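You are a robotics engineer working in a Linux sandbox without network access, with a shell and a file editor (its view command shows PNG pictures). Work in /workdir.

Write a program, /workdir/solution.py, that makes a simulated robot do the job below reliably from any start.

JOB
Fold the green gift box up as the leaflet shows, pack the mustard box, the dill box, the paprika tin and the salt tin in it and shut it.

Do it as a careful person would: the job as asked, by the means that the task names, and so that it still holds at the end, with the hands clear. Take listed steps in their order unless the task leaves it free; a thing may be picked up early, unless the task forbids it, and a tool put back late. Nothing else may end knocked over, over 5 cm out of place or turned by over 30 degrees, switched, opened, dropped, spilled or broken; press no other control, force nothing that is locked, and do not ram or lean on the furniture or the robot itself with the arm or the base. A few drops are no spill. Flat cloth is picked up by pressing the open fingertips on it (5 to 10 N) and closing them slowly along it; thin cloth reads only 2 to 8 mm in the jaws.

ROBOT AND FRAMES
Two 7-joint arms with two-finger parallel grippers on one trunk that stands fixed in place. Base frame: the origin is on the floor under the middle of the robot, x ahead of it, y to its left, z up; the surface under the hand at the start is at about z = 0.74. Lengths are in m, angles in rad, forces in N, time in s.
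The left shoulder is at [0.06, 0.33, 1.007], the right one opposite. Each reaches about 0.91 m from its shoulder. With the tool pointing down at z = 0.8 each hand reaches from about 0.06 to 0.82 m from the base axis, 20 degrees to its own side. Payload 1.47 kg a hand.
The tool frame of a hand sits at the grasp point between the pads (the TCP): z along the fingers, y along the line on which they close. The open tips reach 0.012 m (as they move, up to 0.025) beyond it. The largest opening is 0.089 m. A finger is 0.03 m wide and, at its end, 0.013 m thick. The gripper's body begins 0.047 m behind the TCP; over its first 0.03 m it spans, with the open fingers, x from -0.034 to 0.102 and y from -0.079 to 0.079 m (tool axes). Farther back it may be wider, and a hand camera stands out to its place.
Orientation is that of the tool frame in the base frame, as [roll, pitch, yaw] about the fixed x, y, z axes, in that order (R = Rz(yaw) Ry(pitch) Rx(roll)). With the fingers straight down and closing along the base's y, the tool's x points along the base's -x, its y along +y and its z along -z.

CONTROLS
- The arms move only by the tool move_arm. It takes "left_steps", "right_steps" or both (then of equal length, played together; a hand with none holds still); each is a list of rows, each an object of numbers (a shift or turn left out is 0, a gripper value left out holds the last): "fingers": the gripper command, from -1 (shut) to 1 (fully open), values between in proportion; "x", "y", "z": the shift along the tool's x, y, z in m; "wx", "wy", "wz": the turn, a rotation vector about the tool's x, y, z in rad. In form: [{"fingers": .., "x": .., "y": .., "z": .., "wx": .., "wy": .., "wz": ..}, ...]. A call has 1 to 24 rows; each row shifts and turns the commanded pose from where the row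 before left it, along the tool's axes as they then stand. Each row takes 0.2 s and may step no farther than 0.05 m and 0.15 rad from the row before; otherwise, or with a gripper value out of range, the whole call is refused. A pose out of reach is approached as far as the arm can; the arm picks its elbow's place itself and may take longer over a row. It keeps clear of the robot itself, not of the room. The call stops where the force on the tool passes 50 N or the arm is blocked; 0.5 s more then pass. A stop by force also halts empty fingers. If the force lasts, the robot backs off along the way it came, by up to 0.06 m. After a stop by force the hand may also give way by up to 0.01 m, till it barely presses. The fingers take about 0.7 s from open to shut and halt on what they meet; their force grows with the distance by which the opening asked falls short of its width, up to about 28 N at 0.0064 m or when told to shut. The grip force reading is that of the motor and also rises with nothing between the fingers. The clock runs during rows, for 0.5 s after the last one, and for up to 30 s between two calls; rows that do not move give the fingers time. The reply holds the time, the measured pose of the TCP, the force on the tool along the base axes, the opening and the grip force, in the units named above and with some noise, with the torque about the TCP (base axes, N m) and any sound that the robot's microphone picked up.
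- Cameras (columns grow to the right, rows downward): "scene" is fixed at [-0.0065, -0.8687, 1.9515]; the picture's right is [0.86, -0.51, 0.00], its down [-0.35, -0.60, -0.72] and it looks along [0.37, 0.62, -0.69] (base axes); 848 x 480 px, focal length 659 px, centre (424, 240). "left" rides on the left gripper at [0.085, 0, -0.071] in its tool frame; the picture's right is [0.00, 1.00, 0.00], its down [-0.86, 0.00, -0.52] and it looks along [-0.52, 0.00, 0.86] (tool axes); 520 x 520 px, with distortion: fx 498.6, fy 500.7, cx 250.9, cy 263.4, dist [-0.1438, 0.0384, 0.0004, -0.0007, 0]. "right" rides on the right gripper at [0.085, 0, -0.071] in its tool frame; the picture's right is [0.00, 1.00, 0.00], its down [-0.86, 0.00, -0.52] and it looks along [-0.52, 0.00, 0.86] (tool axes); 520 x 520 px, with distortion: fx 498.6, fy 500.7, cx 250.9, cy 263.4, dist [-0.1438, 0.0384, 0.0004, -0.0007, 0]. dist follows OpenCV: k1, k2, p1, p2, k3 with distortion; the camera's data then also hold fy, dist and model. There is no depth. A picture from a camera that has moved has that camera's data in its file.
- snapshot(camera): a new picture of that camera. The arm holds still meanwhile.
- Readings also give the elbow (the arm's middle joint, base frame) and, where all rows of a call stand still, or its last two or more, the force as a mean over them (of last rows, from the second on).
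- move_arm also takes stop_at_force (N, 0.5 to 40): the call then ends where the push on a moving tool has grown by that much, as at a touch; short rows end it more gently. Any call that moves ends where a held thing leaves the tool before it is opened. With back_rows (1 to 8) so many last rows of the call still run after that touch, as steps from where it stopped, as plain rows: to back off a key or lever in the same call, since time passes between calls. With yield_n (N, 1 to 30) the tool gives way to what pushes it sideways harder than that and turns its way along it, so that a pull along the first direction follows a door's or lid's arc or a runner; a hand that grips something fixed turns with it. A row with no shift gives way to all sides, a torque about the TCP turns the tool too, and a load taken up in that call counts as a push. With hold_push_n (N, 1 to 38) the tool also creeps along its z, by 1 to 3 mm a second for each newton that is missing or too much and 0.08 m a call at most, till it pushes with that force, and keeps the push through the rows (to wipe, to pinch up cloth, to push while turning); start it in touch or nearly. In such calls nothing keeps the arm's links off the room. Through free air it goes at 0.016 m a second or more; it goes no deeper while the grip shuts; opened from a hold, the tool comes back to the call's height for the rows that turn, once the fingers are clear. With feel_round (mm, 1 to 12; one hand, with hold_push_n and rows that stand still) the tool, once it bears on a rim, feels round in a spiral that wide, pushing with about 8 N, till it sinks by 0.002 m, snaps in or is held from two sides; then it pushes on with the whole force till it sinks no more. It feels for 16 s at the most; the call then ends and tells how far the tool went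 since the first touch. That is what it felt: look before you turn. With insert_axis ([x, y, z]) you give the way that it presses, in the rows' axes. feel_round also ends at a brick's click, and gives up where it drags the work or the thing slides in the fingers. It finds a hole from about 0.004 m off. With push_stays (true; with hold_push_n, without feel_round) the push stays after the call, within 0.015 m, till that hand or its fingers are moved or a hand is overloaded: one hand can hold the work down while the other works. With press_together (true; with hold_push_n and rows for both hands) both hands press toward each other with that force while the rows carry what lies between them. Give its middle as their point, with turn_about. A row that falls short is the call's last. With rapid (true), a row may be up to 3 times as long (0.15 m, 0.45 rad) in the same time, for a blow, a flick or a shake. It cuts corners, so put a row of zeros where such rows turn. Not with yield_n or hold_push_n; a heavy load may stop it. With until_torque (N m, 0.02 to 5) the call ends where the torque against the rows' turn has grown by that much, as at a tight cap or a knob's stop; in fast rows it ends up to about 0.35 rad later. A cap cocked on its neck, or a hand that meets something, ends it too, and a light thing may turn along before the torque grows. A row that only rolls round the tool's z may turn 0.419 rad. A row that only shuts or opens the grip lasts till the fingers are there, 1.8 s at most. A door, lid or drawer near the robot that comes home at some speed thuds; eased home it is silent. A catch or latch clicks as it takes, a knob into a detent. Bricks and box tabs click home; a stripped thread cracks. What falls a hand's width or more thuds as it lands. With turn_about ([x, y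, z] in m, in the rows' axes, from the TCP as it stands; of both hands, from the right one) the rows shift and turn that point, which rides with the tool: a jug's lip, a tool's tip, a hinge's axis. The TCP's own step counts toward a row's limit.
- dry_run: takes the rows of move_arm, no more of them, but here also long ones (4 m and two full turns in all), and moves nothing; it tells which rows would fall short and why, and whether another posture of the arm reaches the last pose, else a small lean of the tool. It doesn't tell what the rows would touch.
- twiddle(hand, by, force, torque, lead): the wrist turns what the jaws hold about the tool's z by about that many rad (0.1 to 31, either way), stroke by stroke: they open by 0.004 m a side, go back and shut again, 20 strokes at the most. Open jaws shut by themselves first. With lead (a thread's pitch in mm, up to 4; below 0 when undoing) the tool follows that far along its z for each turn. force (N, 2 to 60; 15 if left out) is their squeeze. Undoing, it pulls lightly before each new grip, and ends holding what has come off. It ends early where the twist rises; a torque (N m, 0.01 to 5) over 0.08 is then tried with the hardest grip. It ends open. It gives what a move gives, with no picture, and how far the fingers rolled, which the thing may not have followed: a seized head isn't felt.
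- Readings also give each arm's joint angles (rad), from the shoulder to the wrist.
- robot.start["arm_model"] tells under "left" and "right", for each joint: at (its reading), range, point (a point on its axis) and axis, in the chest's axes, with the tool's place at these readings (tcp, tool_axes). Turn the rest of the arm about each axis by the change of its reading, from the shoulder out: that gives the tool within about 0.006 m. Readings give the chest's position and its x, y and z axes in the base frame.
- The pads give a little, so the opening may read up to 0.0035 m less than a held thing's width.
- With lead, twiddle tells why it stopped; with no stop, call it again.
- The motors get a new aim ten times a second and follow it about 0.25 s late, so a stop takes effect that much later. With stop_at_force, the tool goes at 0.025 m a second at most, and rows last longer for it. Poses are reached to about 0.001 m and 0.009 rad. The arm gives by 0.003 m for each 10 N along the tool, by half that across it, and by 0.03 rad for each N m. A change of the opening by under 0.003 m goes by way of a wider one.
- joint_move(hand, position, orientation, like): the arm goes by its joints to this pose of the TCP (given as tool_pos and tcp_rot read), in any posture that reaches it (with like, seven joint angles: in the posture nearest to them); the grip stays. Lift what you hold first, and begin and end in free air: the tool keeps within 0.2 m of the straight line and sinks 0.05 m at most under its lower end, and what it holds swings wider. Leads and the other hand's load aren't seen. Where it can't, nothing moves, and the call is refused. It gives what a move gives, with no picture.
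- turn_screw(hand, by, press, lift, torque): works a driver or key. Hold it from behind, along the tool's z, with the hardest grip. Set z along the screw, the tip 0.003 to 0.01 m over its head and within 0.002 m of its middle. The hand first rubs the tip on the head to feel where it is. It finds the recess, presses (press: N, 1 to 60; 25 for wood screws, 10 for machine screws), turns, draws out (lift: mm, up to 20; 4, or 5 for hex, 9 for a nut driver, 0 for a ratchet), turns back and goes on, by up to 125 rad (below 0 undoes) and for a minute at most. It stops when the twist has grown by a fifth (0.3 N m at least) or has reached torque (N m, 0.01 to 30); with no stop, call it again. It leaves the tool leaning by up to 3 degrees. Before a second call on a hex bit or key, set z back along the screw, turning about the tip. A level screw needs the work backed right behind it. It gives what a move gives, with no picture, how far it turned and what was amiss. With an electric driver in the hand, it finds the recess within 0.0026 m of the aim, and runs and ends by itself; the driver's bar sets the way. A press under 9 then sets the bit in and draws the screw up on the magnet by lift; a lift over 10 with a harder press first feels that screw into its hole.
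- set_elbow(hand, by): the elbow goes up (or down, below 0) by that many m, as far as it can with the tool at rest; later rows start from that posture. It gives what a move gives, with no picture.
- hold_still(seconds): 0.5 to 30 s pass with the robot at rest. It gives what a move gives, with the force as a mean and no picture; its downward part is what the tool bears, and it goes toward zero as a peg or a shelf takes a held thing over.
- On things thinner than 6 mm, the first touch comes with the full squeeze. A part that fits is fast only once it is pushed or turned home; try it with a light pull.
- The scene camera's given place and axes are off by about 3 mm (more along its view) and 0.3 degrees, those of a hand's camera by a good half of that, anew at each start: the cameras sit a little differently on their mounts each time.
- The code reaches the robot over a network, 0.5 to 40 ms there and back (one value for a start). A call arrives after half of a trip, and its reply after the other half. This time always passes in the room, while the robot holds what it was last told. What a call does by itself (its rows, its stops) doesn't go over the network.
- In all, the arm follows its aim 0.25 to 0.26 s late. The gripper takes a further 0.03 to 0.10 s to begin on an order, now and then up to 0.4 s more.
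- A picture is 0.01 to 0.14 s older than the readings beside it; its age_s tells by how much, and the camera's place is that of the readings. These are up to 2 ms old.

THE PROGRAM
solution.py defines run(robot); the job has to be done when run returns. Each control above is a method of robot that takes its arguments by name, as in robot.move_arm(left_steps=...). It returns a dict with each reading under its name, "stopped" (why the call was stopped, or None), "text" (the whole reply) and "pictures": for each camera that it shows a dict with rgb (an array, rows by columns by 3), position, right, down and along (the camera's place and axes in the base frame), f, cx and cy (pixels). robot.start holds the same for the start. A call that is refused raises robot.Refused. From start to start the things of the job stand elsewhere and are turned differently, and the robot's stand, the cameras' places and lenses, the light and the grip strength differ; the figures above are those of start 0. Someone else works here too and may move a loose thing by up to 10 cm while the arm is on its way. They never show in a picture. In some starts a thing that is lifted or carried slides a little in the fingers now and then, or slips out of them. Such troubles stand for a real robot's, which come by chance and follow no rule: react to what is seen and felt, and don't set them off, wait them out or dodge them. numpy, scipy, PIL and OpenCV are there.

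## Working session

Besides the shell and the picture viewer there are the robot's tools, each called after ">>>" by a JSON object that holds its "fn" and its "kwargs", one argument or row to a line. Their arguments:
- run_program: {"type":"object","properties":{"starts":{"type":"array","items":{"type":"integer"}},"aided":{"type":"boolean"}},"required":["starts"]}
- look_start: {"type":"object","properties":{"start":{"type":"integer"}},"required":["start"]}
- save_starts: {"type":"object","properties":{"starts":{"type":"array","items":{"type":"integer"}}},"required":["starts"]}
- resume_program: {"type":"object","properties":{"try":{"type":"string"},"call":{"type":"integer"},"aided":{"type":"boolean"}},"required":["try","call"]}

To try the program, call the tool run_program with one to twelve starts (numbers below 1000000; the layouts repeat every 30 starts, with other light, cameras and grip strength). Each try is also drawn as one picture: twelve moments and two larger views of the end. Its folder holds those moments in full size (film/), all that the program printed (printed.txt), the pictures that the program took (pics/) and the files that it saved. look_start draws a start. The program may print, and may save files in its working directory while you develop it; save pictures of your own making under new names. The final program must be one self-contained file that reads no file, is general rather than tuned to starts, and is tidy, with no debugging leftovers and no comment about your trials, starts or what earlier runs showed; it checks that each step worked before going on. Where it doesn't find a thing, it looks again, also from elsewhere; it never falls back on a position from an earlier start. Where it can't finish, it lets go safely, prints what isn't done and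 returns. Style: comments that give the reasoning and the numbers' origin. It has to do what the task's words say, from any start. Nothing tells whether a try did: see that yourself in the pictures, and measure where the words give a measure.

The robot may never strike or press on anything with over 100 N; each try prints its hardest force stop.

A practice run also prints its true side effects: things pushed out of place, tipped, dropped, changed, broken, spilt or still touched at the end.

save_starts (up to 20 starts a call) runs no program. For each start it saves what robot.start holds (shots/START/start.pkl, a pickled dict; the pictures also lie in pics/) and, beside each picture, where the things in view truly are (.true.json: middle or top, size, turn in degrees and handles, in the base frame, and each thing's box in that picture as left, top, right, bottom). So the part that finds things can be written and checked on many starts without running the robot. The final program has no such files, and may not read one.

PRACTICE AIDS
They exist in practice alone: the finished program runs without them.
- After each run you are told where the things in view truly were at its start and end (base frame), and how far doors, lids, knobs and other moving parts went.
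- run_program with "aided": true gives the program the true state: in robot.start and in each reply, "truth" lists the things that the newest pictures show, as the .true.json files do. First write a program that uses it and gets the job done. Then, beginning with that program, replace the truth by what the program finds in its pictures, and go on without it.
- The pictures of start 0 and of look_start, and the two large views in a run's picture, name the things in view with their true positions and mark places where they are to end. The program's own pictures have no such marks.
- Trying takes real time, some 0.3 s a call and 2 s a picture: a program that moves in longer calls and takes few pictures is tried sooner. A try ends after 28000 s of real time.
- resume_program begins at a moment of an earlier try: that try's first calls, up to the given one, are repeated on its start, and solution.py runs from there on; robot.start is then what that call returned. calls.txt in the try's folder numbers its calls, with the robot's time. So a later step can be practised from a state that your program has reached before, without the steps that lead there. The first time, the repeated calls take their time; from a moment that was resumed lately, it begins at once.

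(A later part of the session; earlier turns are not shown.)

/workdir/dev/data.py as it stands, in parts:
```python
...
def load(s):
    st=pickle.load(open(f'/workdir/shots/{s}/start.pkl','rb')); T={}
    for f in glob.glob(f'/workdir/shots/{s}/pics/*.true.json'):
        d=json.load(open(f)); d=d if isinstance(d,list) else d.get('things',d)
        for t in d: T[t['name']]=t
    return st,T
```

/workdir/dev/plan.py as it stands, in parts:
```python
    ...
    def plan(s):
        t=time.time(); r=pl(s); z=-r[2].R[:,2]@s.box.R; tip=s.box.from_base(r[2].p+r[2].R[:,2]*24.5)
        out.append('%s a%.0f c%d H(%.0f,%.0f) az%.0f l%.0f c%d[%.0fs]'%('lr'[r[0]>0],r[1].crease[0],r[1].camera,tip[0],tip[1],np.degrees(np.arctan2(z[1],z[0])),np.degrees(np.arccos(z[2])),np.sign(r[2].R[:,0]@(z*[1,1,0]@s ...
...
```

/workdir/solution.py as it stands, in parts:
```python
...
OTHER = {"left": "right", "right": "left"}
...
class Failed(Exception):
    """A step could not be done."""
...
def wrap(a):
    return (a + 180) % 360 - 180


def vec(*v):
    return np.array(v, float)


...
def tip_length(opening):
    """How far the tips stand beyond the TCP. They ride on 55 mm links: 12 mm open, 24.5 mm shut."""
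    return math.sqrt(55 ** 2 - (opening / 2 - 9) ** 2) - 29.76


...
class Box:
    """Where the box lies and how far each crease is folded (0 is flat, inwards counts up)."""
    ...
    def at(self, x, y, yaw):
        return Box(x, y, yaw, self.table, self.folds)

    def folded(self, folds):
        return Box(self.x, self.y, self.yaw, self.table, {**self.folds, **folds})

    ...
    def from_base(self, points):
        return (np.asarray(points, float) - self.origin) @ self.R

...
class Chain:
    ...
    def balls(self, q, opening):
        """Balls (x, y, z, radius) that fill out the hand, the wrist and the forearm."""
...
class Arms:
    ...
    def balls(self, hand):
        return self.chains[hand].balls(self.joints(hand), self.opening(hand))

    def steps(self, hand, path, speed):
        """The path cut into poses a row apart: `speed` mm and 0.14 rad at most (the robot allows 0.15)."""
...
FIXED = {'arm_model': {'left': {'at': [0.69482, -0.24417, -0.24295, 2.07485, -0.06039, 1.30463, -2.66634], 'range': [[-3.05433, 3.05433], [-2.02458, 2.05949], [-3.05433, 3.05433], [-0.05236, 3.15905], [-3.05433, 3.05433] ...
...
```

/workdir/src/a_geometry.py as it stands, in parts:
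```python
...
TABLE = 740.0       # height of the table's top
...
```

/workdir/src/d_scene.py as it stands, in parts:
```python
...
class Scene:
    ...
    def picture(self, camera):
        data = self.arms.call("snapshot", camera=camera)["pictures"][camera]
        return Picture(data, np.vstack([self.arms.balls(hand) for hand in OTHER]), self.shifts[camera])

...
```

```bash
cd /workdir && sed -n 400,700p src/e_steps.py; cat src/f_job.py src/z_dev.py dev/mk.sh dev/lg.sh
```

```text
        # The inner pad follows the inner wall's arc, as a finger that slid along it would curl.
        down = [(48, 58, 17, 59), (49, 51, 14, 55), (52, 43, 10, 51), (57, 35, 7, 46), (63, 29, 3, 40), (70, 24, 0, 33),
                (76, 22, -1, 27), (82, 23, -2, 21), (86, 25, -2, 16), (90, 27, -2, 11), (90, 27, -2, 11)]
        poses = [self.pose(box, *place) for place in down]
        # The fingers answer a row sooner than the arm does.
        arms.move(hand, [pose._replace(opening=last.opening) for pose, last in zip(poses, poses[:1] + poses)], 15)
        arms.grip(hand, 0)
        arms.grip(hand, 50)
        self.expect(dict.fromkeys(self.least, 90))
        self.scene.withdraw(hand, 70)
        if arms.clicks == clicks and self.done():
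            # The wall stands, but its tabs rest on the floor beside their slots: a push on its top sends them in.
            self.scene.reach(hand, self.pose(self.box, 93, 70, 0, 0))
            for newtons in (12, 20):
                if arms.clicks == clicks:
                    arms.push(hand, [arms.aim[hand]] * 8, -UP, newtons)
            self.scene.withdraw(hand)


class Pack(Step):
    """The lid's wings will reach down along both sides, so the spices go in the middle: the two
    boxes side by side, and a tin on each."""

    # (lean, way of the camera in the box). With the camera towards the lid, the hand has to lean away from it.
    HOLDS = ((18, 1), (0, -1), (-12, -1), (28, 1))

    def __init__(self, scene, spice, side):
        super().__init__(scene, 1)
        self.name, self.spice_name, self.spice = f"pack the {spice}", spice, SPICES[spice]
        self.slot = vec(33 * side, 2, CARD + SPICE_HEIGHT * (1.5 if self.spice.round else 0.5))
        # Down at the floor, the outer finger's knuckle clears the side wall only if the hand tilts inwards.
        self.inwards = 0 if self.spice.round else -12 * side

    def grip(self, middle, heading, lean, opening):
        """The fingers astride the spice with the camera towards the heading, their lowest corner 5 mm above
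        its foot. They lean about the line on which they close, so the pads lie flat all the same."""
        x = vec(cos(heading), sin(heading), 0)
        R = axes(leaning(-x, lean), x)
        tip = middle + UP * (5 - SPICE_HEIGHT / 2 + FACE * abs(sin(lean)))
        return Pose(tip - R[:, 2] * tip_length(self.spice.width), R, opening)

    def set_down(self, box, lean, camera):
        middle = box.to_base(self.slot)
        pose = self.grip(middle, box.yaw + 90 * camera, lean, self.spice.width)
        return swung(pose, pose.R.T @ (middle - pose.p), box.R @ V, self.inwards)

    def paths(self, box):
        pose = self.set_down(box, *self.HOLDS[0])
        return [("right", [pose, shifted(pose, 85 * UP)])]

    def gap(self, pose):
        """How far a hand that reaches for the spice keeps from all else."""
        scene, h, t = self.scene, pose.opening / 2, tip_length(pose.opening)
        tips = np.array([(*(pose.p + pose.R @ (x, s * (h + 6), t - 6)), 6) for x in (-9, 9) for s in (-1, 1)])
        spices = [Block(vec(x, y, TABLE), turn(UP, yaw), vec(*SPICES[name].outline.max(0), SPICE_TOP - TABLE))
                  for name, (x, y, yaw) in scene.spices.items() if name != self.spice_name]
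        walls = card_blocks(self.box, [name for name in PANELS if name != "floor"])
        return min(gap_between(tips, scene.rim()), gap_to_blocks(tips, spices + walls),
                   gap_to_blocks(hand_balls(pose), walls + scene.obstacles()[:1]))

    def plan(self):
        """The easiest way to take the spice such that it can be put down level: (pose, lean, camera)."""
        scene, chain = self.scene, self.arms.chains["right"]
        x, y, yaw = scene.spices[self.spice_name]
        ways = []
        for lean, camera in self.HOLDS:
            effort = scene.effort("right", [self.set_down(self.box, lean, camera)])
            for heading in range(0, 360, 20) if self.spice.round else (yaw, yaw + 180):
                pose = self.grip(vec(x, y, SPICE_TOP - SPICE_HEIGHT / 2), heading, lean, self.spice.width + 18)
                gap = self.gap(pose)
                q = chain.solve(pose) if gap > -3 and effort < math.inf else None
                if q is not None:
                    ways.append((effort + chain.strain(q) + 0.1 * max(0, 6 - gap) + 0.01 * abs(lean), pose, lean, camera))
        if not ways:
            raise Failed(f"the {self.spice_name} cannot be got at")
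        return min(ways, key=lambda way: way[0])[1:]

    def take(self):
        scene, arms, name = self.scene, self.arms, self.spice_name
        for _ in range(4):
            if name not in scene.spices:
                scene.find_spices([name], arms.tip("right")[:2])
            thought = scene.spices[name]
            pose, lean, camera = self.plan()
            scene.go("right", backed(pose, 65))
            # A last look from close by, as the spice may have been moved meanwhile.
            seen = search_spice(scene.picture("right"), self.spice, SPICE_TOP, thought, 25)
            if seen is None:
                del scene.spices[name]
                continue
            scene.spices[name] = seen
            if np.linalg.norm((seen - thought)[:2]) < 8 and (self.spice.round or abs(sin(seen[2] - thought[2])) < sin(8)):
                break
        else:
            raise Failed(f"the {name} does not stay where it was seen")
        pose = shifted(pose, (seen - thought) * [1, 1, 0])
        if not self.spice.round:
            pose = swung(pose, vec(0, 0, tip_length(self.spice.width)), UP, wrap(2 * (seen[2] - thought[2])) / 2)
        scene.busy.add("right")
        arms.move("right", [backed(pose, 30)], 25)
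        arms.move("right", [pose], 10)
        del scene.spices[name]
        if abs(arms.grip("right", 0) - self.spice.width) > 4:
            raise Failed(f"the {name} is not in the fingers")
        return lean, camera

    def act(self):
        scene, arms = self.scene, self.arms
        lean, camera = self.take()
        taken_at = arms.aim["right"]._replace(opening=0)
        pose = self.set_down(self.box, lean, camera)._replace(opening=0)
        # It is carried with its foot just 15 mm above the walls, so that it would not fall far.
        lifted = shifted(taken_at, 75 * UP)
        arms.move("right", [lifted], 20, holding=True)
        scene.go("right", shifted(pose, UP * (88 - self.slot[2])), holding=True)
        if box_moved(scene.picture("right"), self.box):
            scene.go("right", lifted, holding=True)
            self.put_down(taken_at)
            raise Failed("the box is no longer where it was")
        self.put_down(pose)

    def put_down(self, pose):
        arms = self.arms
        arms.move("right", [shifted(pose, 12 * UP)], 20, holding=True)
        arms.touch("right", shifted(pose, -6 * UP))
        arms.grip("right", self.spice.width + 9)
        arms.move("right", [shifted(arms.aim["right"], by * UP) for by in (20, 85)], 20)
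        self.scene.busy.discard("right")

    def done(self):
        picture = self.scene.survey("right")
        slot = self.box.to_base(self.slot)
        return search_spice(picture, self.spice, slot[2] + SPICE_HEIGHT / 2, slot, 12) is not None


def on_lid(slope, along, inside=0.0, tuck=None):
    """A point `along` the lid from its hinge or, with the tuck flap's angle, along that from its crease."""
    point = vec(0, HALF_V, CARD / 2 + WALL)
    if tuck is not None:
        point, slope = on_lid(slope, LID), slope + tuck
    return point + along * vec(0, cos(slope), sin(slope)) + inside * vec(0, -sin(slope), cos(slope))


class BendLidFlaps(Step):
    """The box is too light to be worked against, so one hand always holds the lid while the other bends."""

    name = "bend the lid's wings and tuck flap"
    yaws = (-90, -97, -83)
    least = {("wing", -1): 80, ("wing", 1): 80, "tuck": 40}
    disturbed = ("lid",)
    tilt = 30

    def at_wing(self, box, side, slope, past, inside, opening):
        """The hand comes from the side, astride the lid's plane, its tips `past` mm beyond the wing's
        crease; the inner pad is `inside` mm before that plane."""
        along = vec(0, cos(slope), sin(slope))
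        point = on_lid(slope, 66, inside - opening / 2) + side * U * (WING_U + past)
        return box.pose(point, -side * U * cos(15) - along * sin(15), -along, opening)

    def at_tuck(self, box, angle, off=0):
        """Shut fingers behind the tuck flap of the upright lid."""
        point = on_lid(90, 42, -CARD / 2 - off, angle) - 15 * U
        return box.pose(point, leaning(-V, 0.7 * max(0, angle - 70)), V, 0, (-FACE, 0))

    def paths(self, box):
        right = [backed(self.at_wing(box, 1, 58, -12, 30, 60), 75), self.at_wing(box, 1, 90, -25, 28, 38),
                 self.at_wing(box, 1, 130, -25, 5, 7), backed(self.at_wing(box, 1, 103, -25, 62, 89), 110)]
        left = [backed(self.at_wing(box, -1, 90, 38, -22, 38), 40), self.at_wing(box, -1, 90, -25, 28, 38)]
        return [("right", right), ("left", left), ("left", [backed(self.at_tuck(box, 0, 12), 50), self.at_tuck(box, 110)])]

    def fold_wing(self, side):
        """Ends with wing and lid pinched together, so that this hand now holds the lid."""
        hand = HAND_AT[side]
        way = [(38, -22, 38), (38, 10, 38), (30, 24, 38), (15, 30, 38), (0, 30, 38), (-25, 28, 38), (-25, 23, 29),
               (-25, 17.5, 19), (-25, 9.5, 11)]
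        poses = [self.at_wing(self.box, side, 90, *place) for place in way]
        self.scene.reach(hand, poses[0], 40)
        self.arms.move(hand, poses[1:], 8)
        self.arms.move(hand, [self.holding_lid(side, 90)] * 2)
        self.expect({("wing", side): 172})

    def holding_lid(self, side, slope):
        return self.at_wing(self.box, side, slope, -25, 5, 7)._replace(opening=0)

    def leave_lid(self, side, slope):
        """Only the inner finger opens, and far enough for the wing to spring back past it."""
        hand = HAND_AT[side]
        self.arms.move(hand, [self.at_wing(self.box, side, slope, -25, inside, opening)
                              for inside, opening in ((16, 20), (32, 42), (48, 66), (62, 89))], 20)
        self.expect({("wing", side): 104})
        self.scene.withdraw(hand, 110)

    def act(self):
        scene, arms, box = self.scene, self.arms, self.box
        wall = box.folds["back"]
        slope = wall + box.folds["lid"]
        scene.reach("right", self.at_wing(box, 1, slope, -12, 30, 60), 75)
        self.pinch("right")
        arms.move("right", [self.at_wing(box, 1, a, -12, 0, 0) for a in np.linspace(slope, 90, 5)], 15, holding=True)
        self.expect({"lid": 90 - wall})
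        self.fold_wing(-1)
        arms.grip("right", 38)
        scene.withdraw("right", 85)
        self.fold_wing(1)
        self.leave_lid(-1, 90)
        # The tuck flap is bent no further than needed: its spring against the front wall keeps the lid shut.
        scene.reach("left", self.at_tuck(box, 0, 12))
        arms.move("left", [self.at_tuck(box, a) for a in range(0, 111, 10)], 10)
        arms.wait(4)
        arms.move("left", [self.at_tuck(box, a) for a in (90, 70, 50, 35)], 20)
        self.expect({"tuck": 60})
        scene.withdraw("left", 90)
        scene.park("left")
        # A bow forward takes the backward set out of the lid's hinge.
        arms.move("right", [self.holding_lid(1, a) for a in range(90, 131, 10)], 15, holding=True)
        arms.wait(4)
        arms.move("right", [self.holding_lid(1, a) for a in (120, 110, 103)], 15, holding=True)
        self.expect({"lid": 97 - wall})
        self.leave_lid(1, 103)


class ShutLid(Step):
    """The front finger curls the tuck flap in behind the front wall, and the back finger then presses
    the lid down. The other hand stands behind the box, which would else slide away."""

    name = "shut the lid"
    yaws = BendLidFlaps.yaws
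    least = {"lid": 84, "tuck": 80, ("wing", -1): 80, ("wing", 1): 80}
    tilt = 30

    def backstop(self, box, off=0):
        towards = -self.side * U * cos(25) + V * sin(25)
        return box.pose((0, HALF_V + 2 + off, 40), leaning(towards, 45), np.cross(towards, self.side * UP), 0, (-FACE, 0))

    def astride(self, box, point, lean, opening, finger):
        """The fingers close along v and lean to the front; the edge of the front (-1) or back (1) pad is at the point."""
        across = V * cos(lean) + UP * sin(lean)
        return box.pose(point - finger * across * opening / 2, leaning(-V, lean), -U, opening)

    def on_tuck(self, box, slope, tuck, lean, off=0):
        return self.astride(box, on_lid(slope, 30, -CARD / 2 - off, tuck), lean, 56, -1)

    def on_top(self, box, slope, lean=0, opening=89):
        return self.astride(box, on_lid(slope, 62, -CARD / 2), lean, opening, 1)

    def paths(self, box):
        poses = [backed(self.on_tuck(box, 97, 60, 0, 12), 50), self.on_tuck(box, 158, 113, 25), self.on_top(box, 180)]
        return [(OTHER[self.hand], [backed(self.backstop(box, 8), 50), self.backstop(box)]), (self.hand, poses)]

    def suits(self, box, strain, spare):
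        """The hands may swap their parts."""
        for self.side in (-1, 1):
            if super().suits(box, strain, spare):
                return True
        return False

    def act(self):
        scene, arms, box, hand, other = self.scene, self.arms, self.box, self.hand, OTHER[self.hand]
        slope, tuck = box.folds["back"] + box.folds["lid"], box.folds["tuck"]
        scene.reach(other, self.backstop(box, 8))
        arms.move(other, [self.backstop(box)])
        scene.reach(hand, self.on_tuck(box, slope, tuck, 0, 12))
        way = ((slope + 3, tuck + 3, 0), (120, 78, 0), (128, 87, 4), (135, 97, 8), (141, 107, 14), (146, 116, 20),
               (150, 120, 25), (154, 118, 25), (158, 113, 25))
        arms.move(hand, [self.on_tuck(box, *place) for place in way], 7)
        way = ((158, 22, 56), (159, 14, 68), (160, 6, 80), (163,), (169,), (175,))
        arms.move(hand, [self.on_top(box, *place) for place in way], 8)
        arms.touch(hand, self.on_top(box, 184), 6)
        self.expect({"lid": 90, "tuck": 89})
        scene.withdraw(hand, 80)
        arms.move(other, [backed(self.backstop(box, 15), 60)])
        scene.busy.discard(other)


# ---------------------------------------------------------------------------
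# The job: each step is given a place where both hands can do it, is done, is
# checked, and is tried again if need be.
# ---------------------------------------------------------------------------

def best_place(scene, steps):
    """The box at the place that suits the first step, and as many as may be of those after it."""
    def suited(box):
        return len(list(itertools.takewhile(lambda step: step.suits(box, EASY, 10), steps)))

    # The box stays near the table's edge and in the middle between the arms, as far as the tray allows.
    yaws = steps[0].yaws
    places = sorted(itertools.product((95, 75), range(60, 400, 20), yaws),
                    key=lambda place: abs(place[1] - 140) + 6 * abs(place[2] - yaws[0]) - 2 * place[0])
    boxes = [scene.box.at(scene.edge + x, y, scene.box.yaw + wrap(yaw - scene.box.yaw)) for x, y, yaw in places]
    best, most = None, 0
    for box in boxes:
        count = suited(box)
        if count > most:
            best, most = box, count
        if most == len(steps):
            break
    best = best or next((box for box in boxes if steps[0].suits(box, DOABLE, 5)), None)
    if best is None:
        raise Failed("there is no place on the table where the hands can do it")
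    return best


def way_round_tray(scene, goal):
    """The box at short intervals on its way to the goal. It is turned as far to the left of the goal as needed."""
    least = min(12, scene.tray_gap(scene.box) - 1)
    for y in np.arange(goal.y, 460, 20):
        way = [scene.box]
        for place in (vec(goal.x, y, scene.box.yaw), vec(goal.x, y, goal.yaw), vec(goal.x, goal.y, goal.yaw)):
            start = vec(way[-1].x, way[-1].y, way[-1].yaw)
            n = math.ceil(max(abs(place[2] - start[2]) / 6, np.linalg.norm((place - start)[:2]) / 20))
            way += [goal.at(*between) for between in np.linspace(start, place, n + 1)[1:]]
        if min(map(scene.tray_gap, way)) >= least:
            return way
    raise Failed("there is no way for the box past the tray")


def slide_box(scene, steps):
    """Takes the box by its front wall and slides it to a place that suits the next steps."""
    def grips(camera):
        return [box.pose((0, -HALF_V, 30), -UP, camera * U, 0) for box in way]

    scene.let_go()
    way = way_round_tray(scene, best_place(scene, steps))
    effort, hand, camera = min((scene.effort(hand, grips(camera)), hand, camera) for hand in OTHER for camera in (-1, 1))
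    if effort == math.inf:
        raise Failed("neither hand can slide the box to its place")
    scene.reach(hand, grips(camera)[0]._replace(opening=45), 60)
    steps[0].pinch(hand)
    scene.arms.move(hand, grips(camera), holding=True)
    scene.box = way[-1]
    scene.arms.grip(hand, 45)
    scene.withdraw(hand)
    scene.survey(hand)


def carry_out(scene, steps):
    """Does the first of the steps."""
    step, trouble = steps[0], None
    for _ in range(4):
        try:
            if not step.suits(scene.box, DOABLE, 0):
                slide_box(scene, steps)
                if not step.suits(scene.box, DOABLE, 0):
                    raise Failed("the box has not come to lie where it was to")
            step.act()
            trouble = Failed("it did not come out as it should")
        except Failed as failure:
            trouble = failure
            scene.let_go()
        if step.done():
            return
    raise trouble


def run(robot):
    scene = Scene(robot)
    steps = [RaiseFront(scene, 1), LiftBack(scene, -1), CreaseBack(scene, -1), FoldEars(scene, -1), FoldEars(scene, 1),
             LiftSide(scene, 1), RollSide(scene, 1), LiftSide(scene, -1), RollSide(scene, -1),
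             *(Pack(scene, name, side) for name, side in zip(SPICES, (-1, 1, -1, 1))),
             BendLidFlaps(scene, 1), ShutLid(scene, -1)]
    try:
        scene.find_blank()
        scene.find_tray()
        while steps:
            carry_out(scene, steps)
            steps.pop(0)
        print("The box is folded, packed and shut.")
    except (Failed, robot.Refused) as trouble:
        print(f"Stopped, as {trouble}. Not done: {', '.join(step.name for step in steps)}.")
    try:
        scene.let_go()
        for hand in OTHER:
            scene.park(hand)
    except (Failed, robot.Refused) as trouble:
        print(f"The hands are not quite out of the way, as {trouble}.")


import os, time
np.set_printoptions(precision=1, suppress=True, linewidth=170)
START = int(os.getcwd().split('start')[-1]) if 'start' in os.getcwd() else -1
def log(*a):
    with open('log.txt', 'a') as f: print(*a, file=f)
NAMES = {'front wall': 'front', 'back wall': 'back', 'lid': 'lid', 'tuck flap': 'tuck'}
for s_, n_ in ((-1, 'left'), (1, 'right')):
    for a_, b_ in (('front ear', 'front ear'), ('back ear', 'back ear'), ('lid wing', 'wing'), ('outer wall', 'outer'), ('wall top', 'strip'), ('inner wall', 'inner')):
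        NAMES[n_ + ' ' + a_] = (b_, s_)
class Spy:
    """passes calls on, collects truth"""
    def __init__(s, robot):
        s.r = robot; s.start = dict(robot.start); s.Refused = robot.Refused; s.truth = {}; s.n = 0
        for k, v in FIXED.items(): s.start.setdefault(k, v)
        s.take(robot.start)
    def take(s, r):
        s.fresh = []
        for t in r.get('truth', []):
            n = t['name'].replace('green gift box ', ''); s.truth[n] = t; s.fresh.append(n)
        for line in r.get('text', '').split('\n'):
            if not re.match(r'(t|chest \w+|(left|right)_(tool_pos|tcp_rot|ft_force|wrist_torque|opening|gripper_force|joint angles|elbow|mean force)):', line) and line.strip():
                key = re.sub(r'[-\d.]+', '', line)
                if key not in s.__dict__.setdefault('lines', set()) or 'click' in line:
                    s.lines.add(key); log('   TEXT', line[:200], [k for k in r if not k.startswith(('left_', 'right_', 'chest'))] if 'click' in line else '')
        if r.get('stopped') and 'as was asked' not in r['stopped']: log('   STOP', r['stopped'][:80])
        return r
    def __getattr__(s, name):
        def f(**kw):
            s.n += 1
            return s.take(getattr(s.r, name)(**kw))
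        return f
class Dev(Job):
    def __init__(s, robot):
        s.spy = Spy(robot); Job.__init__(s, s.spy)
        s.room = [Block(vec(750, 0, 700), np.eye(3), vec(400, 900, 40))]
    def true_box(s, folds=None):
        T = s.spy.truth; b = T['green gift box']
        f = dict(s.box.folds) if s.box else {}
        f.update(folds or {})
        for n in s.spy.fresh:
            if n in NAMES: f[NAMES[n]] = T[n]['now']
        s.box = Box(1000 * b['centre'][0], 1000 * b['centre'][1], b['yaw'], 740., f)
    def note(s, tag, h):
        a = s.arms; B = s.box; T = s.spy.truth; b = T.get('green gift box', {})
        pos = B.from_base(1000 * np.array(b['centre'])) if b else 0
        I = lambda v: ','.join('%.0f' % (x + 1e-9) for x in v).replace('-0,', '0,')
        log('%d %s %s' % (s.spy.n, tag, h[0]), I(B.from_base(a.tip(h))), 'e', I((a.pose(h).p - a.aim[h].p) @ B.R), 'F', I(a.force(h) @ B.R), 'o%.0f' % a.opening(h), 'H%.0f' % a.force(OTHER[h])[2],
            'box', I([*pos[:2], wrap(b.get('yaw', 0) - B.yaw), b.get('tilt')]),
            s.changes())
    def changes(s):
        T = s.spy.truth; out = []; seen = s.__dict__.setdefault('seen', {})
        for n in T:
            if 'now' in T[n] and abs(T[n]['now'] - seen.get(n, 0)) >= 0.9:
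                seen[n] = T[n]['now']; out.append('%s=%.0f' % (''.join(w[0] for w in n.split()), seen[n]))
        return ' '.join(out)
    def snap(s, c): return s.spy.snapshot(camera=c)['pictures'][c]
    def view(s, h, target, towards, lean=20, dist=260):
        """look at a box point with a hand camera"""
        B = s.box; d = B.R @ leaning(towards, lean)      # viewing direction
        for sg in (1, -1):
            x0 = B.R @ unit([*towards, 0]) * sg
            R = axes(d, x0) @ turn(V, 31.2)
            pose = Pose(B.to_base(target) - d * dist - R @ vec(85, 0, -71), R, 89)
            if s.arms.chains[h].solve(pose) is not None: break
        s.arms.travel(h, pose, s.blocks()); s.snap(h); s.note('view', h)
def run(robot):
    j = Dev(robot)
    try: experiment(j)
    except Failed as e:
        log('FAILED', e)
    j.snap('scene')
#!/bin/bash
# mk.sh experiment.py : dev build
cd /workdir; cat src/[a-h]_*.py src/y_fixed.py src/z_dev.py $1 > solution.py; python -c "import ast;ast.parse(open('solution.py').read())"; date +%T
#!/bin/bash
cd /workdir; n=$(ls runs | tail -1 | cut -c1-3); for d in runs/${n}_*; do echo $d; cut -c1-${1:-170} $d/log.txt; grep -A12 Traceback $d/printed.txt; done; date +%T
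```

```bash
cd /workdir && ls runs | tail -12 && ls runs/027_start37 runs/027_start37/pics && head -20 runs/027_start37/calls.txt && cat dev/x5.py dev/plan.py dev/fake.py dev/planA.py dev/data.py dev/vv.py && cat shots/16/pics/*scene.true.json | head -c 3500
```

```text
023_start16
024_start16
025_start16
026_start16
027_start34
027_start37
027_start39
027_start42
027_start43
027_start51
027_start55
027_start59
runs/027_start37:
calls.txt
film
film.png
kept.pkl
log.txt
pics
printed.txt
solution.py

runs/027_start37/pics:
000_left.json
000_left.png
000_right.json
000_right.png
000_scene.json
000_scene.png
006_left.json
006_left.png
008_left.json
008_left.png
013_right.json
013_right.png
015_right.json
015_right.png
018_right.json
018_right.png
020_right.json
020_right.png
023_right.json
023_right.png
025_right.json
025_right.png
026_scene.json
026_scene.png
1 5.8 s move_arm
2 6.9 s move_arm
3 10.8 s move_arm
4 10.8 s snapshot
5 15.3 s move_arm
6 15.3 s snapshot
7 17.3 s move_arm
8 23.5 s move_arm
9 23.5 s snapshot
10 27.9 s move_arm
11 27.9 s snapshot
12 31.3 s move_arm
13 31.3 s snapshot
14 33.1 s move_arm
15 33.1 s snapshot
16 38.3 s move_arm
17 38.3 s snapshot
18 40.9 s move_arm
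19 40.9 s snapshot
20 41.0 s snapshot
import pickle
def view_pose(target, heading, towards, tilt, distance):
    along = leaning(towards, tilt)
    R = axes(along, heading) @ turn(V, 31.2)
    return Pose(target - along * distance - R @ vec(85, 0, -71), R, 89)
def look(j, hand, target, turns=(0,), distance=420):
    chain = j.arms.chains[hand]; away = unit((target - chain.shoulder) * [1, 1, 0])
    for tilt in (0, 10, 20, 30, 40):
        c = []
        for t in turns:
            pose = view_pose(target, turn(UP, t) @ away, -away, tilt, distance); q = chain.solve(pose)
            if q is not None and chain.strain(q) < 1.2: c.append((chain.strain(q), t, pose, q))
        if c: break
    _, t, pose, q = min(c, key=lambda c: c[0])
    j.arms.travel(hand, pose, j.blocks(), q); log('look', hand, tilt, t, q, j.arms.reading['t'])
    return keep(j, hand)
def keep(j, hand):
    d = j.snap(hand); j.kept.append((hand, d, np.vstack([j.arms.balls(h) for h in OTHER]), dict(j.spy.truth)))
def experiment(j):
    j.kept = []; j.true_box(); T = j.spy.truth
    for c in ('left', 'right', 'scene'): j.kept.append((c, j.spy.start['pictures'][c], np.vstack([j.arms.balls(h) for h in OTHER]), dict(T)))
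    mid = j.box.to_base((0, 50, 0))
    try:
        j.park('right')
        look(j, 'left', mid, (110, -110)); look(j, 'left', mid); j.park('left')
        look(j, 'right', mid)
        N = ('mustard box', 'dill box', 'paprika tin', 'salt tin')
        look(j, 'right', vec(640, j.box.y - 420, 744))
        for n in N:
            p = 1000 * np.array(T[n]['centre']); chain = j.arms.chains['right']
            hs = [T[n]['yaw'], T[n]['yaw'] + 180] if 'box' in n else range(0, 360, 30)
            c = [(chain.strain(q) + 0.02 * abs(l), h, l, pose, q) for l in (0, 15, -15, 30, -30) for h in hs
                 for pose in [backed(thing_grip(p, h, l, 42, 66), 65)] for q in [chain.solve(pose)] if q is not None]
            _, h, l, pose, q = min(c, key=lambda c: c[0])
            j.arms.travel('right', pose, j.blocks(), q); log(n, h, l, q); keep(j, 'right')
    finally:
        pickle.dump(j.kept, open('kept.pkl', 'wb'))
# runs the whole job on a kinematic stand-in (no vision, no physics): reach, collisions, number of carries
import sys,glob,json,time; sys.path.insert(0,'/workdir/dev')
import numpy as np
from fake import Fake
import v0
from data import load
def test(start,move=None,verbose=False):
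    S={}
    for f in sorted(glob.glob('/workdir/src/[a-h]_*.py')): exec(compile(open(f).read(),f,'exec'),S)
    st,T=load(start); b,_=v0.true_box(T); f=Fake(S,start); f.hands=5
    Scene,Arms,Box=S['Scene'],S['Arms'],S['Box']; out=[]
    sp={n:np.array([1000*T[n]['centre'][0],1000*T[n]['centre'][1],T[n]['yaw']]) for n in S['SPICES']}
    if move is not None: b=Box(b.x+move[0],b.y+move[1],b.yaw)
    Scene.picture=lambda s,c: type('P',(),{'middle':lambda s,z:np.zeros(3)})()
    S['box_moved']=lambda *a: False
    S['search_box']=lambda *a: Box(b.x,b.y,b.yaw)
    S['calibrated']=lambda p,c,box:(box,{})
    S['table_edge']=lambda p: json.load(open('/workdir/dev/edges.json'))[str(start)]
    S['measure_box']=lambda p,box,c: box
    names={id(v):k for k,v in S['SPICES'].items()}
    S['search_spice']=lambda p,spice,*a: sp[names[id(spice)]]
    S['search_tray']=lambda p,m: np.r_[m,sp['dill box'][2]-3]
    g=Arms.grip
    def grip(s,h,o):
        g(s,h,o); c=sys._getframe(1)
        return c.f_locals['self'].spice.width if c.f_code.co_name=='take' else 3
    Arms.grip=grip
    Arms.touch_=Arms.touch; Arms.touch=lambda s,*a: s.touch_(*a) or True
    bp=S['best_place']
    def best_place(scene,steps):
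        t=time.time(); r=bp(scene,steps); out.append('%s@%.0f,%.0f,%.0f[%.0fs]'%(type(steps[0]).__name__[:6]+('%+d'%steps[0].side),r.x-scene.edge,r.y,r.yaw,time.time()-t)); return r
    S['best_place']=best_place
    pl=S['RaiseFront'].plan
    def plan(s):
        t=time.time(); r=pl(s); z=-r[2].R[:,2]@s.box.R; tip=s.box.from_base(r[2].p+r[2].R[:,2]*24.5)
        out.append('%s a%.0f c%d H(%.0f,%.0f) az%.0f l%.0f c%d[%.0fs]'%('lr'[r[0]>0],r[1].crease[0],r[1].camera,tip[0],tip[1],np.degrees(np.arctan2(z[1],z[0])),np.degrees(np.arccos(z[2])),np.sign(r[2].R[:,0]@(z*[1,1,0]@s.box.R.T)),time.time()-t)); return r
    S['RaiseFront'].plan=plan
    pp=S['Pack'].plan
    def pplan(s):
        r=pp(s); out.append('%s%d/g%.0f'%(s.spice_name[0],r[1],s.gap(r[0]))); return r
    S['Pack'].plan=pplan
    sa=S['ShutLid'].act
    def sact(s): out.append('shut-'+s.hand); sa(s)
    S['ShutLid'].act=sact
    F=S['Failed']
    def init(s,m): Exception.__init__(s,m); ('come out' in m) or out.append('!!'+m)
    F.__init__=init
    S['print']=lambda m: out.append('' if 'folded, packed' in m else m[:90])
    t=time.time(); S['run'](f)
    print(start,'t%.0f cpu%.0f'%(f.r['t'],time.time()-t),' '.join(out),flush=True)
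if __name__=='__main__':
    for a in sys.argv[1:]: test(int(a))
# kinematic stand-in for the robot: checks reach and row limits offline
import pickle, numpy as np, cv2, json, glob, os, sys
from scipy.spatial.transform import Rotation as Rot
class Fake:
    class Refused(Exception): pass
    def __init__(s, S, start):
        s.S=S; s.start=pickle.load(open(f'/workdir/shots/{start}/start.pkl','rb')); s.r={k:v for k,v in s.start.items() if k not in('pictures',)}
        T={}
        for f in glob.glob(f'/workdir/shots/{start}/pics/*.true.json'):
            d=json.load(open(f)); d=d if isinstance(d,list) else d.get('things',d)
            for t in d: T[t['name']]=t
        s.start['truth']=list(T.values()); s.T=T
        s.ch={h:S['Chain'](s.start['arm_model'][h],s.start['chest position'],s.start['chest axes']) for h in('left','right')}
        s.trace=[]; s.hook=None; s.hands=float(os.environ.get("HANDS",12))
    def move_arm(s,left_steps=None,right_steps=None,**kw):
        for h,rows in(('left',left_steps),('right',right_steps)):
            if not rows: continue
            assert len(rows)<=24
            p=np.array(s.r[h+'_tool_pos']);R=Rot.from_euler('xyz',s.r[h+'_tcp_rot']).as_matrix();q=np.array(s.r[h+'_joint angles'])
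            for r in rows:
                d=np.array([r.get(k,0) for k in'xyz']);w=np.array([r.get('w'+k,0) for k in'xyz'])
                assert np.linalg.norm(d)<=0.05 and np.linalg.norm(w)<=0.15,(d,w)
                p=p+R@d;R=R@cv2.Rodrigues(w)[0]
                q1=s.ch[h].near(s.S['Pose'](p*1000,R),q)
                if q1 is None: print('  UNREACHABLE',h,p.round(3),q.round(2))
                else:
                    if np.abs(q1-q).max()>1.15: print('  jump',h,p.round(3),(q1-q).round(2))
                    q=q1
                if 'fingers' in r: s.r[h+'_opening']=(r['fingers']+1)*0.0445
                s.r['t']+=0.2
                o='left' if h=='right' else 'right'
                g=s.S['gap_between'](s.ch[h].balls(q,s.r[h+'_opening']*1000),s.ch[o].balls(np.array(s.r[o+'_joint angles']),s.r[o+'_opening']*1000))
                if g<s.hands: print('  HANDS',h,'t%.0f'%s.r['t'],p.round(3),'gap %.0f'%g)
                if abs(q[6])>2.85: print('  J7',h,'t%.0f'%s.r['t'],q.round(2))
                if s.hook: s.hook(h,p*1000,R,s.r[h+'_opening']*1000,q)
            s.r[h+'_tool_pos']=p;s.r[h+'_tcp_rot']=Rot.from_matrix(R).as_euler('xyz');s.r[h+'_joint angles']=q
            s.r[h+'_ft_force']=[0,0,0]
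        s.r['t']+=0.5
        return dict(s.r,stopped=None,text='')
    def hold_still(s,seconds): s.r['t']+=seconds; return dict(s.r,stopped=None,text='')
    def snapshot(s,camera): return dict(pictures={camera:None},text='')
import sys,glob,time,json; sys.path.insert(0,'/workdir/dev')
from fake import Fake
import v0
from data import load
S={}
for f in sorted(glob.glob('/workdir/src/[a-h]_*.py')): exec(compile(open(f).read(),f,'exec'),S)
globals().update(S)
def scene_of(start):
    st,T=load(start); b,_=v0.true_box(T); sc=Scene(Fake(S,start)); sc.box=Box(b.x,b.y,b.yaw); sc.edge=json.load(open('/workdir/dev/edges.json'))[str(start)]
    sp=np.array([[1000*T[n]['centre'][0],1000*T[n]['centre'][1],T[n]['yaw']] for n in SPICES]); sc.tray=np.r_[sp[:,:2].mean(0),sp[1,2]-3]; return sc
def describe(s,r):
    z=-r[2].R[:,2]@s.box.R; tip=s.box.from_base(r[2].p+r[2].R[:,2]*24.5)
    return '%s a%.0f c%d H(%.0f,%.0f) az%.0f l%.0f c%d'%('lr'[r[0]>0],r[1].crease[0],r[1].camera,tip[0],tip[1],np.degrees(np.arctan2(z[1],z[0])),np.degrees(np.arccos(z[2])),np.sign(r[2].R[:,0]@(z*[1,1,0]@s.box.R.T)))
if __name__=='__main__':
  for start in map(int,sys.argv[1:]):
    sc=scene_of(start); s=RaiseFront(sc,1); t=time.time()
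    try: d=describe(s,s.plan())
    except Failed: d='NONE'
    print(start,'(%.0f,%.0f,%.0f) edge%.0f tray%.0f'%(sc.box.x,sc.box.y,sc.box.yaw,sc.edge,sc.tray_gap(sc.box)),d,'%.0fs'%(time.time()-t),flush=True)
import pickle, json, glob, numpy as np, cv2
def load(s):
    st=pickle.load(open(f'/workdir/shots/{s}/start.pkl','rb')); T={}
    for f in glob.glob(f'/workdir/shots/{s}/pics/*.true.json'):
        d=json.load(open(f)); d=d if isinstance(d,list) else d.get('things',d)
        for t in d: T[t['name']]=t
    return st,T
import sys,time; sys.path.insert(0,'/workdir/dev')
from v0 import *
for f in('b_arms','c_vision'): exec(open(f'/workdir/src/{f}.py').read(),S)
globals().update(S)
class R: pass
def overlay(data,P,faces,colour=None,label=''):
    im=cv2.undistort(np.ascontiguousarray(data['rgb'][...,::-1]),P.K,np.array(data.get('dist',np.zeros(5)),float))
    if colour is not None: im=np.dstack([(colour*255).astype(np.uint8)]*3)
    im[P.seen==0]=im[P.seen==0]//2+np.uint8([60,0,60])
    for f in faces: cv2.polylines(im,[np.round(16*P.pixels(f)).astype(np.int32)],True,(0,0,255),1,cv2.LINE_AA,4)
    cv2.putText(im,label,(4,16),0,0.5,(0,255,255)); return im
{"time_s": 0.0, "things": [{"name": "green gift box", "centre": [0.526, 0.138, 0.741], "size": [0.196, 0.113, 0.003], "yaw": 35.0, "tilt": 0, "foot_top_z": [0.74, 0.743], "box": [349, 218, 423, 315]}, {"name": "mustard box", "centre": [0.627, -0.094, 0.753], "size": [0.066, 0.042, 0.018], "yaw": -41.0, "tilt": 0, "foot_top_z": [0.744, 0.762], "box": [483, 299, 519, 322]}, {"name": "green gift box inside", "top": [0.524, 0.141, 0.743], "size": [0.152, 0.086], "yaw": 35.0}, {"name": "dill box", "centre": [0.66, -0.232, 0.753], "size": [0.066, 0.042, 0.018], "yaw": -41.0, "tilt": 0, "foot_top_z": [0.744, 0.762], "box": [544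, 339, 582, 363]}, {"name": "paprika tin", "centre": [0.713, -0.178, 0.753], "size": [0.046, 0.046, 0.018], "yaw": -50.0, "tilt": 0, "foot_top_z": [0.744, 0.762], "box": [548, 300, 573, 324]}, {"name": "salt tin", "centre": [0.574, -0.148, 0.753], "size": [0.046, 0.046, 0.018], "yaw": -50.0, "tilt": 0, "foot_top_z": [0.744, 0.762], "box": [490, 336, 514, 361]}, {"name": "green gift box left back ear", "centre": [0.379, 0.138, 0.741], "handles": [[0.365, 0.124, 0.741]], "moves": "turns", "axis": [-0.58, 0.82, 0.0], "pivot": [0.398, 0.154, 0.741], "now": 0.0, "shut_open": [90.0, 0.0], "box": [319, 297, 348, 327]}, {"name": "green gift box back wall", "centre": [0.476, 0.209, 0.741], "moves": "turns", "axis": [0.82, 0.58, 0.0], "pivot": [0.493, 0.184, 0.741], "now": -0.0, "shut_open": [90.0, 0.0], "box": [320, 214, 371, 303]}, {"name": "green gift box left outer wall", "centre": [0.421, 0.063, 0.741], "moves": "turns", "axis": [-0.58, 0.82, 0.0], "pivot": [0.446, 0.081, 0.741], "now": -0.0, "shut_open": [90.0, 0.0], "box": [340, 304, 403, 346]}, {"name": "green gift box left lid wing", "centre": [0.337, 0.216, 0.741], "handles": [[0.312, 0.213, 0.741]], "moves": "turns", "axis": [-0.58, 0.82, 0.0], "pivot": [0.356, 0.227, 0.741], "now": -0.0, "shut_open": [90.0, 0.0], "box": [273, 283, 320, 313]}, {"name": "green gift box lid", "centre": [0.426, 0.279, 0.741], "moves": "turns", "axis": [0.82, 0.58, 0.0], "pivot": [0.458, 0.234, 0.741], "now": -0.0, "shut_open": [90.0, 0.0], "box": [270, 216, 343, 293]}, {"name": "green gift box left wall top", "centre": [0.393, 0.044, 0.741], "moves": "turns", "axis": [-0.58, 0.82, 0.0], "pivot": [0.396, 0.046, 0.741], "now": -0.0, "shut_open": [90.0, 0.0], "box": [342, 334, 395, 348]}, {"name": "green gift box left inner wall", "centre": [0.366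, 0.024, 0.741], "handles": [[0.348, 0.011, 0.741]], "moves": "turns", "axis": [-0.58, 0.82, 0.0], "pivot": [0.391, 0.042, 0.741], "now": -0.0, "shut_open": [90.0, 0.0], "box": [335, 337, 394, 378]}, {"name": "green gift box left front ear", "centre": [0.478, -0.001, 0.741], "handles": [[0.46, -0.009, 0.741]], "moves": "turns", "axis": [-0.58, 0.82, 0.0], "pivot": [0.5, 0.011, 0.741], "now": -0.0, "shut_open": [90.0, 0.0], "box": [400, 314, 432, 344]}, {"name": "green gift box front wall", "centre": [0.576, 0.067, 0.741], "moves": "turns", "axis": [-0.82, -0.58, 0.0], "pivot": [0.559, 0.092, 0.741], "now": 0.0, "shut_open": [90.0, 0.0], "box": [403, 229, 450, 320]}, {"name": "green gift box right back ear", "centre": [0.574, 0.277, 0.741], "handles": [[0.592, 0.285, 0.741]], "moves": "turns", "axis": [0.58, -0.82, 0.0], "pivot": [0.553, 0.264, 0.741], "now": 0.0, "shut_open": [90.0, 0.0], "box": [345, 194, 375, 219]}]}
```

View /workdir/start0/pics/000_scene.png

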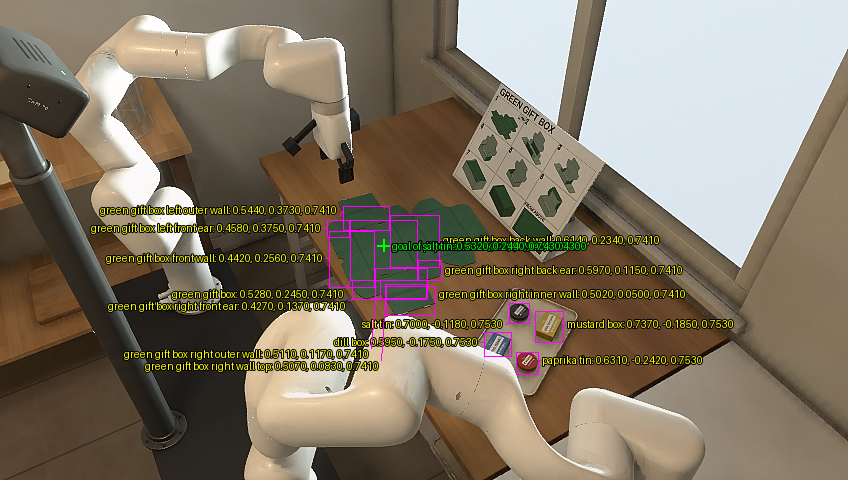

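```bash
cd /workdir && df -h . | tail -1 && cp src/z_dev.py dev/z_dev_old.py && cat > src/z_dev.py <<'EOF'


import os, time, sys, pickle
np.set_printoptions(precision=1, suppress=True, linewidth=170)
START = int(os.getcwd().split('start')[-1]) if 'start' in os.getcwd() else -1
SUBSTITUTE = True
def log(*a):
    with open('log.txt', 'a') as f: print(*a, file=f)
NAMES = {'front wall': 'front', 'back wall': 'back', 'lid': 'lid', 'tuck flap': 'tuck'}
for s_, n_ in ((-1, 'left'), (1, 'right')):
    for a_, b_ in (('front ear', 'front ear'), ('back ear', 'back ear'), ('lid wing', 'wing'), ('outer wall', 'outer'), ('wall top', 'strip'), ('inner wall', 'inner')):
        NAMES[n_ + ' ' + a_] = (b_, s_)
SHORT = {v: ''.join(w[0] for w in k.split()) for k, v in NAMES.items()}
TRUE_NAME = {v: k for k, v in NAMES.items()}
I_ = lambda v: ','.join('%d' % round(float(x)) for x in v)
class Spy:
    """passes calls on, collects truth"""
    def __init__(s, robot):
        s.r = robot; s.start = dict(robot.start); s.Refused = robot.Refused; s.truth = {}; s.n = 0; s.seen = {}; s.lines = set(); s.kept = []
        for k, v in FIXED.items(): s.start.setdefault(k, v)
        s.take(robot.start); s.scene = None; s.places = {}
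    def take(s, r):
        s.fresh = []
        for t in r.get('truth', []):
            n = t['name'].replace('green gift box ', ''); s.truth[n] = t; s.fresh.append(n)
        for line in r.get('text', '').split('\n'):
            if not re.match(r'(t|chest \w+|(left|right)_(tool_pos|tcp_rot|ft_force|wrist_torque|opening|gripper_force|joint angles|elbow|mean force)):', line) and line.strip():
                key = re.sub(r'[-\d.]+', '', line)
                if key not in s.lines or 'heard' in line or 'reach' in line:
                    s.lines.add(key); log('   TEXT', line[:160])
        if r.get('stopped') and 'as was asked' not in r['stopped']: log('   STOP', r['stopped'][:100])
        return r
    def changes(s):
        T = s.truth; out = []
        for n in T:
            if 'now' in T[n] and n in NAMES and abs(T[n]['now'] - s.seen.get(n, 0)) >= 0.9:
                s.seen[n] = T[n]['now']; out.append('%s=%.0f' % (SHORT[NAMES[n]], s.seen[n]))
            if n in SPICES and 'centre' in T[n]:
                p = 1000 * np.array(T[n]['centre'])
                if np.abs(p - s.places.setdefault(n, p)).max() > 2.5:
                    s.places[n] = p; out.append('%s@%s/%.0f' % (n[0], I_(s.scene.box.from_base(p)), T[n].get('tilt', 0)))
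        return ' '.join(out)
    def true_place(s):
        b = s.truth.get('green gift box')
        return None if not b else vec(1000 * b['centre'][0], 1000 * b['centre'][1], b['yaw'])
    def off(s, B):
        p = s.true_place()
        return '' if p is None or B is None else 'box ' + I_([*B.from_base([*p[:2], TABLE])[:2], wrap(p[2] - B.yaw), s.truth['green gift box'].get('tilt', 0)])
    def __getattr__(s, name):
        def f(**kw):
            s.n += 1
            r = s.take(getattr(s.r, name)(**kw))
            chain, fr = [], sys._getframe(1)
            while fr:
                chain.append(fr); fr = fr.f_back
            names = [c.f_code.co_name for c in chain]
            via = [n for n in names if n not in ('call', 'send', 'f', 'survey_', 'carry_out', 'carry_out_', 'run', 'run_', 'done_', 'act_', '<module>')][:3]
            line = next((c.f_lineno for c in chain if c.f_code.co_name in ('act', 'slide_box')), 0)
            B = s.scene.box if s.scene and s.scene.box else Box(0, 0, 0)
            if name == 'snapshot':
                log('%d snap %s %s' % (s.n, kw['camera'], '<'.join(via[1:])), s.changes())
            else:
                h = 'left' if 'left_steps' in kw else 'right' if 'right_steps' in kw else s.hand
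                s.hand = h
                R = Rotation.from_euler('xyz', r[h + '_tcp_rot']).as_matrix(); o = 1000 * r[h + '_opening']
                tip = 1000 * np.array(r[h + '_tool_pos']) + R[:, 2] * tip_length(min(o, 89))
                log('%d t%.0f %s:%d %s' % (s.n, r['t'], '<'.join(via[:2]), line, h[0]), I_(B.from_base(tip)), 'F', I_(np.array(r[h + '_ft_force']) @ B.R), 'o%.0f' % o,
                    'H%.0f' % r[OTHER[h] + '_ft_force'][2], s.off(B), s.changes())
            return r
        return f
    hand = 'left'
def state_of(scene):
    B = scene.box
    return dict(box=B and (B.x, B.y, B.yaw, dict(B.folds)), edge=scene.edge, tray=scene.tray, spices=dict(scene.spices), shifts=dict(scene.shifts), busy=set(scene.busy))
_init, _picture, _survey, _carry_out, _run, _find_blank, _find_tray, _best_place = Scene.__init__, Scene.picture, Scene.survey, carry_out, run, Scene.find_blank, Scene.find_tray, best_place
def init_(s, robot):
    _init(s, robot); robot.scene = s
Scene.__init__ = init_
def picture_(s, camera):
    spy = s.arms.robot; p = _picture(s, camera); names = []; fr = sys._getframe(1)
    while fr: names.append(fr.f_code.co_name); fr = fr.f_back
    spy.kept.append(dict(n=spy.n, camera=camera, balls=np.vstack([s.arms.balls(h) for h in OTHER]), state=state_of(s), truth=dict(spy.truth), fresh=list(spy.fresh), via=names[:6], step=getattr(spy, 'step', None)))
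    pickle.dump(spy.kept, open('kept.pkl', 'wb'))
    return p
Scene.picture = picture_
def survey_(s, hand, creases=(), *a, **k):
    spy = s.arms.robot; t = time.process_time(); before = s.box; failure = None
    try: p = _survey(s, hand, creases, *a, **k)
    except Failed as e:
        if not (SUBSTITUTE and spy.truth): raise
        failure = e; p = s.picture(hand)
    spy.kept[-1]['creases'] = list(creases); spy.kept[-1]['result'] = state_of(s)['box']
    true = {c: spy.truth[TRUE_NAME[c]]['now'] for c in creases if TRUE_NAME[c] in spy.fresh}
    log('SURVEY', I_([s.box.x, s.box.y, s.box.yaw]), spy.off(s.box), ' '.join('%s=%.0f(%s)' % (SHORT[c], s.box.folds.get(c, 0), '%.0f' % true[c] if c in true else '?') for c in creases), 'cpu%.1f' % (time.process_time() - t))
    if SUBSTITUTE and spy.truth:
        place = spy.true_place(); wrong = {c: a for c, a in true.items() if abs(a - s.box.folds.get(c, 0)) > 15}
        if failure or wrong or np.linalg.norm(place[:2] - (s.box.x, s.box.y)) > 6:
            log('VISION-ERR', failure, wrong)
            s.box = before.at(place[0], place[1], before.yaw + wrap(place[2] - before.yaw)).folded(true)
    return p
Scene.survey = survey_
def find_blank_(s):
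    _find_blank(s); log('BLANK', I_([s.box.x, s.box.y, s.box.yaw]), s.arms.robot.off(s.box), 'edge', s.edge, s.shifts['left'], s.shifts['right'], 'cpu%.0f' % time.process_time())
Scene.find_blank = find_blank_
def find_tray_(s):
    _find_tray(s); T = s.arms.robot.truth
    log('TRAY', s.tray, *(n[0] + ' ' + (I_(p[:2] - 1000 * np.array(T[n]['centre'][:2])) if n in T else I_(p)) for n, p in s.spices.items()), 'cpu%.0f' % time.process_time())
Scene.find_tray = find_tray_
def best_place(scene, steps):
    t = time.process_time(); b = _best_place(scene, steps); log('PLACE', I_([b.x, b.y, b.yaw]), 'cpu%.1f' % (time.process_time() - t)); return b
def carry_out(scene, steps):
    spy = scene.arms.robot; spy.step = steps[0].name
    log('STEP', steps[0].name, 'call', spy.n, 'cpu%.0f' % time.process_time())
    spy.__dict__.setdefault('states', {})[spy.n] = dict(state_of(scene), left=len(steps), holding=dict(scene.arms.holding)); pickle.dump(spy.states, open('states.pkl', 'wb'))
    return _carry_out(scene, steps)
def failed_init(s, m):
    Exception.__init__(s, m)
    if 'come out' not in m: log('FAILED', m)
Failed.__init__ = failed_init
def run(robot):
    spy = Spy(robot)
    try: (experiment if 'experiment' in globals() else _run)(spy)
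    finally: log('END cpu%.0f' % time.process_time())
EOF
dev/mk.sh; for s in 0 4 10; do OMP_NUM_THREADS=1 python dev/planA.py $s; done
```

```text
/dev/vda        252G  1.9G   80G   3% /
14:48:51
0 (528,245,-97) edge372 tray117 l a-40 c1 H(47,39) az-15 l25 c-1 6s
4 (563,-50,47) edge386 tray95 r a-40 c-1 H(47,39) az-15 l25 c1 8s
10 (600,210,-94) edge480 tray38 l a-40 c1 H(47,39) az-15 l25 c-1 2s
```

```bash
cd /workdir && cat > dev/lay.py <<'EOF'
import sys,json; sys.path.insert(0,'/workdir/dev')
from data import load
E=json.load(open('/workdir/dev/edges.json'))
for s in range(30):
    st,T=load(s); b=T['green gift box']; import numpy as np
    m=np.mean([T[n]['centre'][:2] for n in ('mustard box','dill box','paprika tin','salt tin')],0)
    print(s,'e%.0f b(%.0f,%.0f,%.0f) t(%.0f,%.0f)'%(E[str(s)],1000*b['centre'][0],1000*b['centre'][1],b['yaw'],*(1000*m)),end=' | ' if s%3<2 else '\n')
EOF
python dev/lay.py
```

```text
0 e372 b(528,245,-97) t(666,-180) | 1 e386 b(494,258,-70) t(539,-260) | 2 e432 b(598,139,-125) t(610,-196)
3 e380 b(586,224,-137) t(648,-326) | 4 e386 b(563,-50,47) t(621,-442) | 5 e434 b(560,92,-77) t(633,-365)
6 e440 b(594,296,-31) t(677,-284) | 7 e442 b(575,325,-86) t(697,-65) | 8 e434 b(590,110,-118) t(620,-292)
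9 e430 b(558,167,-75) t(704,-159) | 10 e480 b(600,210,-94) t(687,-134) | 11 e382 b(504,209,-135) t(620,-282)
12 e378 b(547,198,-80) t(686,-150) | 13 e384 b(576,347,-111) t(556,-194) | 14 e428 b(569,252,-98) t(693,-172)
15 e436 b(548,232,-103) t(680,-142) | 16 e374 b(526,138,35) t(644,-163) | 17 e438 b(551,143,-107) t(612,-325)
18 e484 b(587,82,-92) t(687,-406) | 19 e384 b(498,256,-104) t(628,-268) | 20 e434 b(603,130,-89) t(691,-276)
21 e428 b(582,114,-74) t(723,-356) | 22 e446 b(540,170,-72) t(609,-188) | 23 e430 b(554,260,-87) t(714,-230)
24 e376 b(534,258,-84) t(633,-266) | 25 e488 b(598,339,-68) t(662,-82) | 26 e382 b(538,115,46) t(552,-262)
27 e434 b(559,319,-82) t(652,-104) | 28 e386 b(493,157,-104) t(606,-328) | 29 e478 b(598,102,-66) t(701,-279)
```

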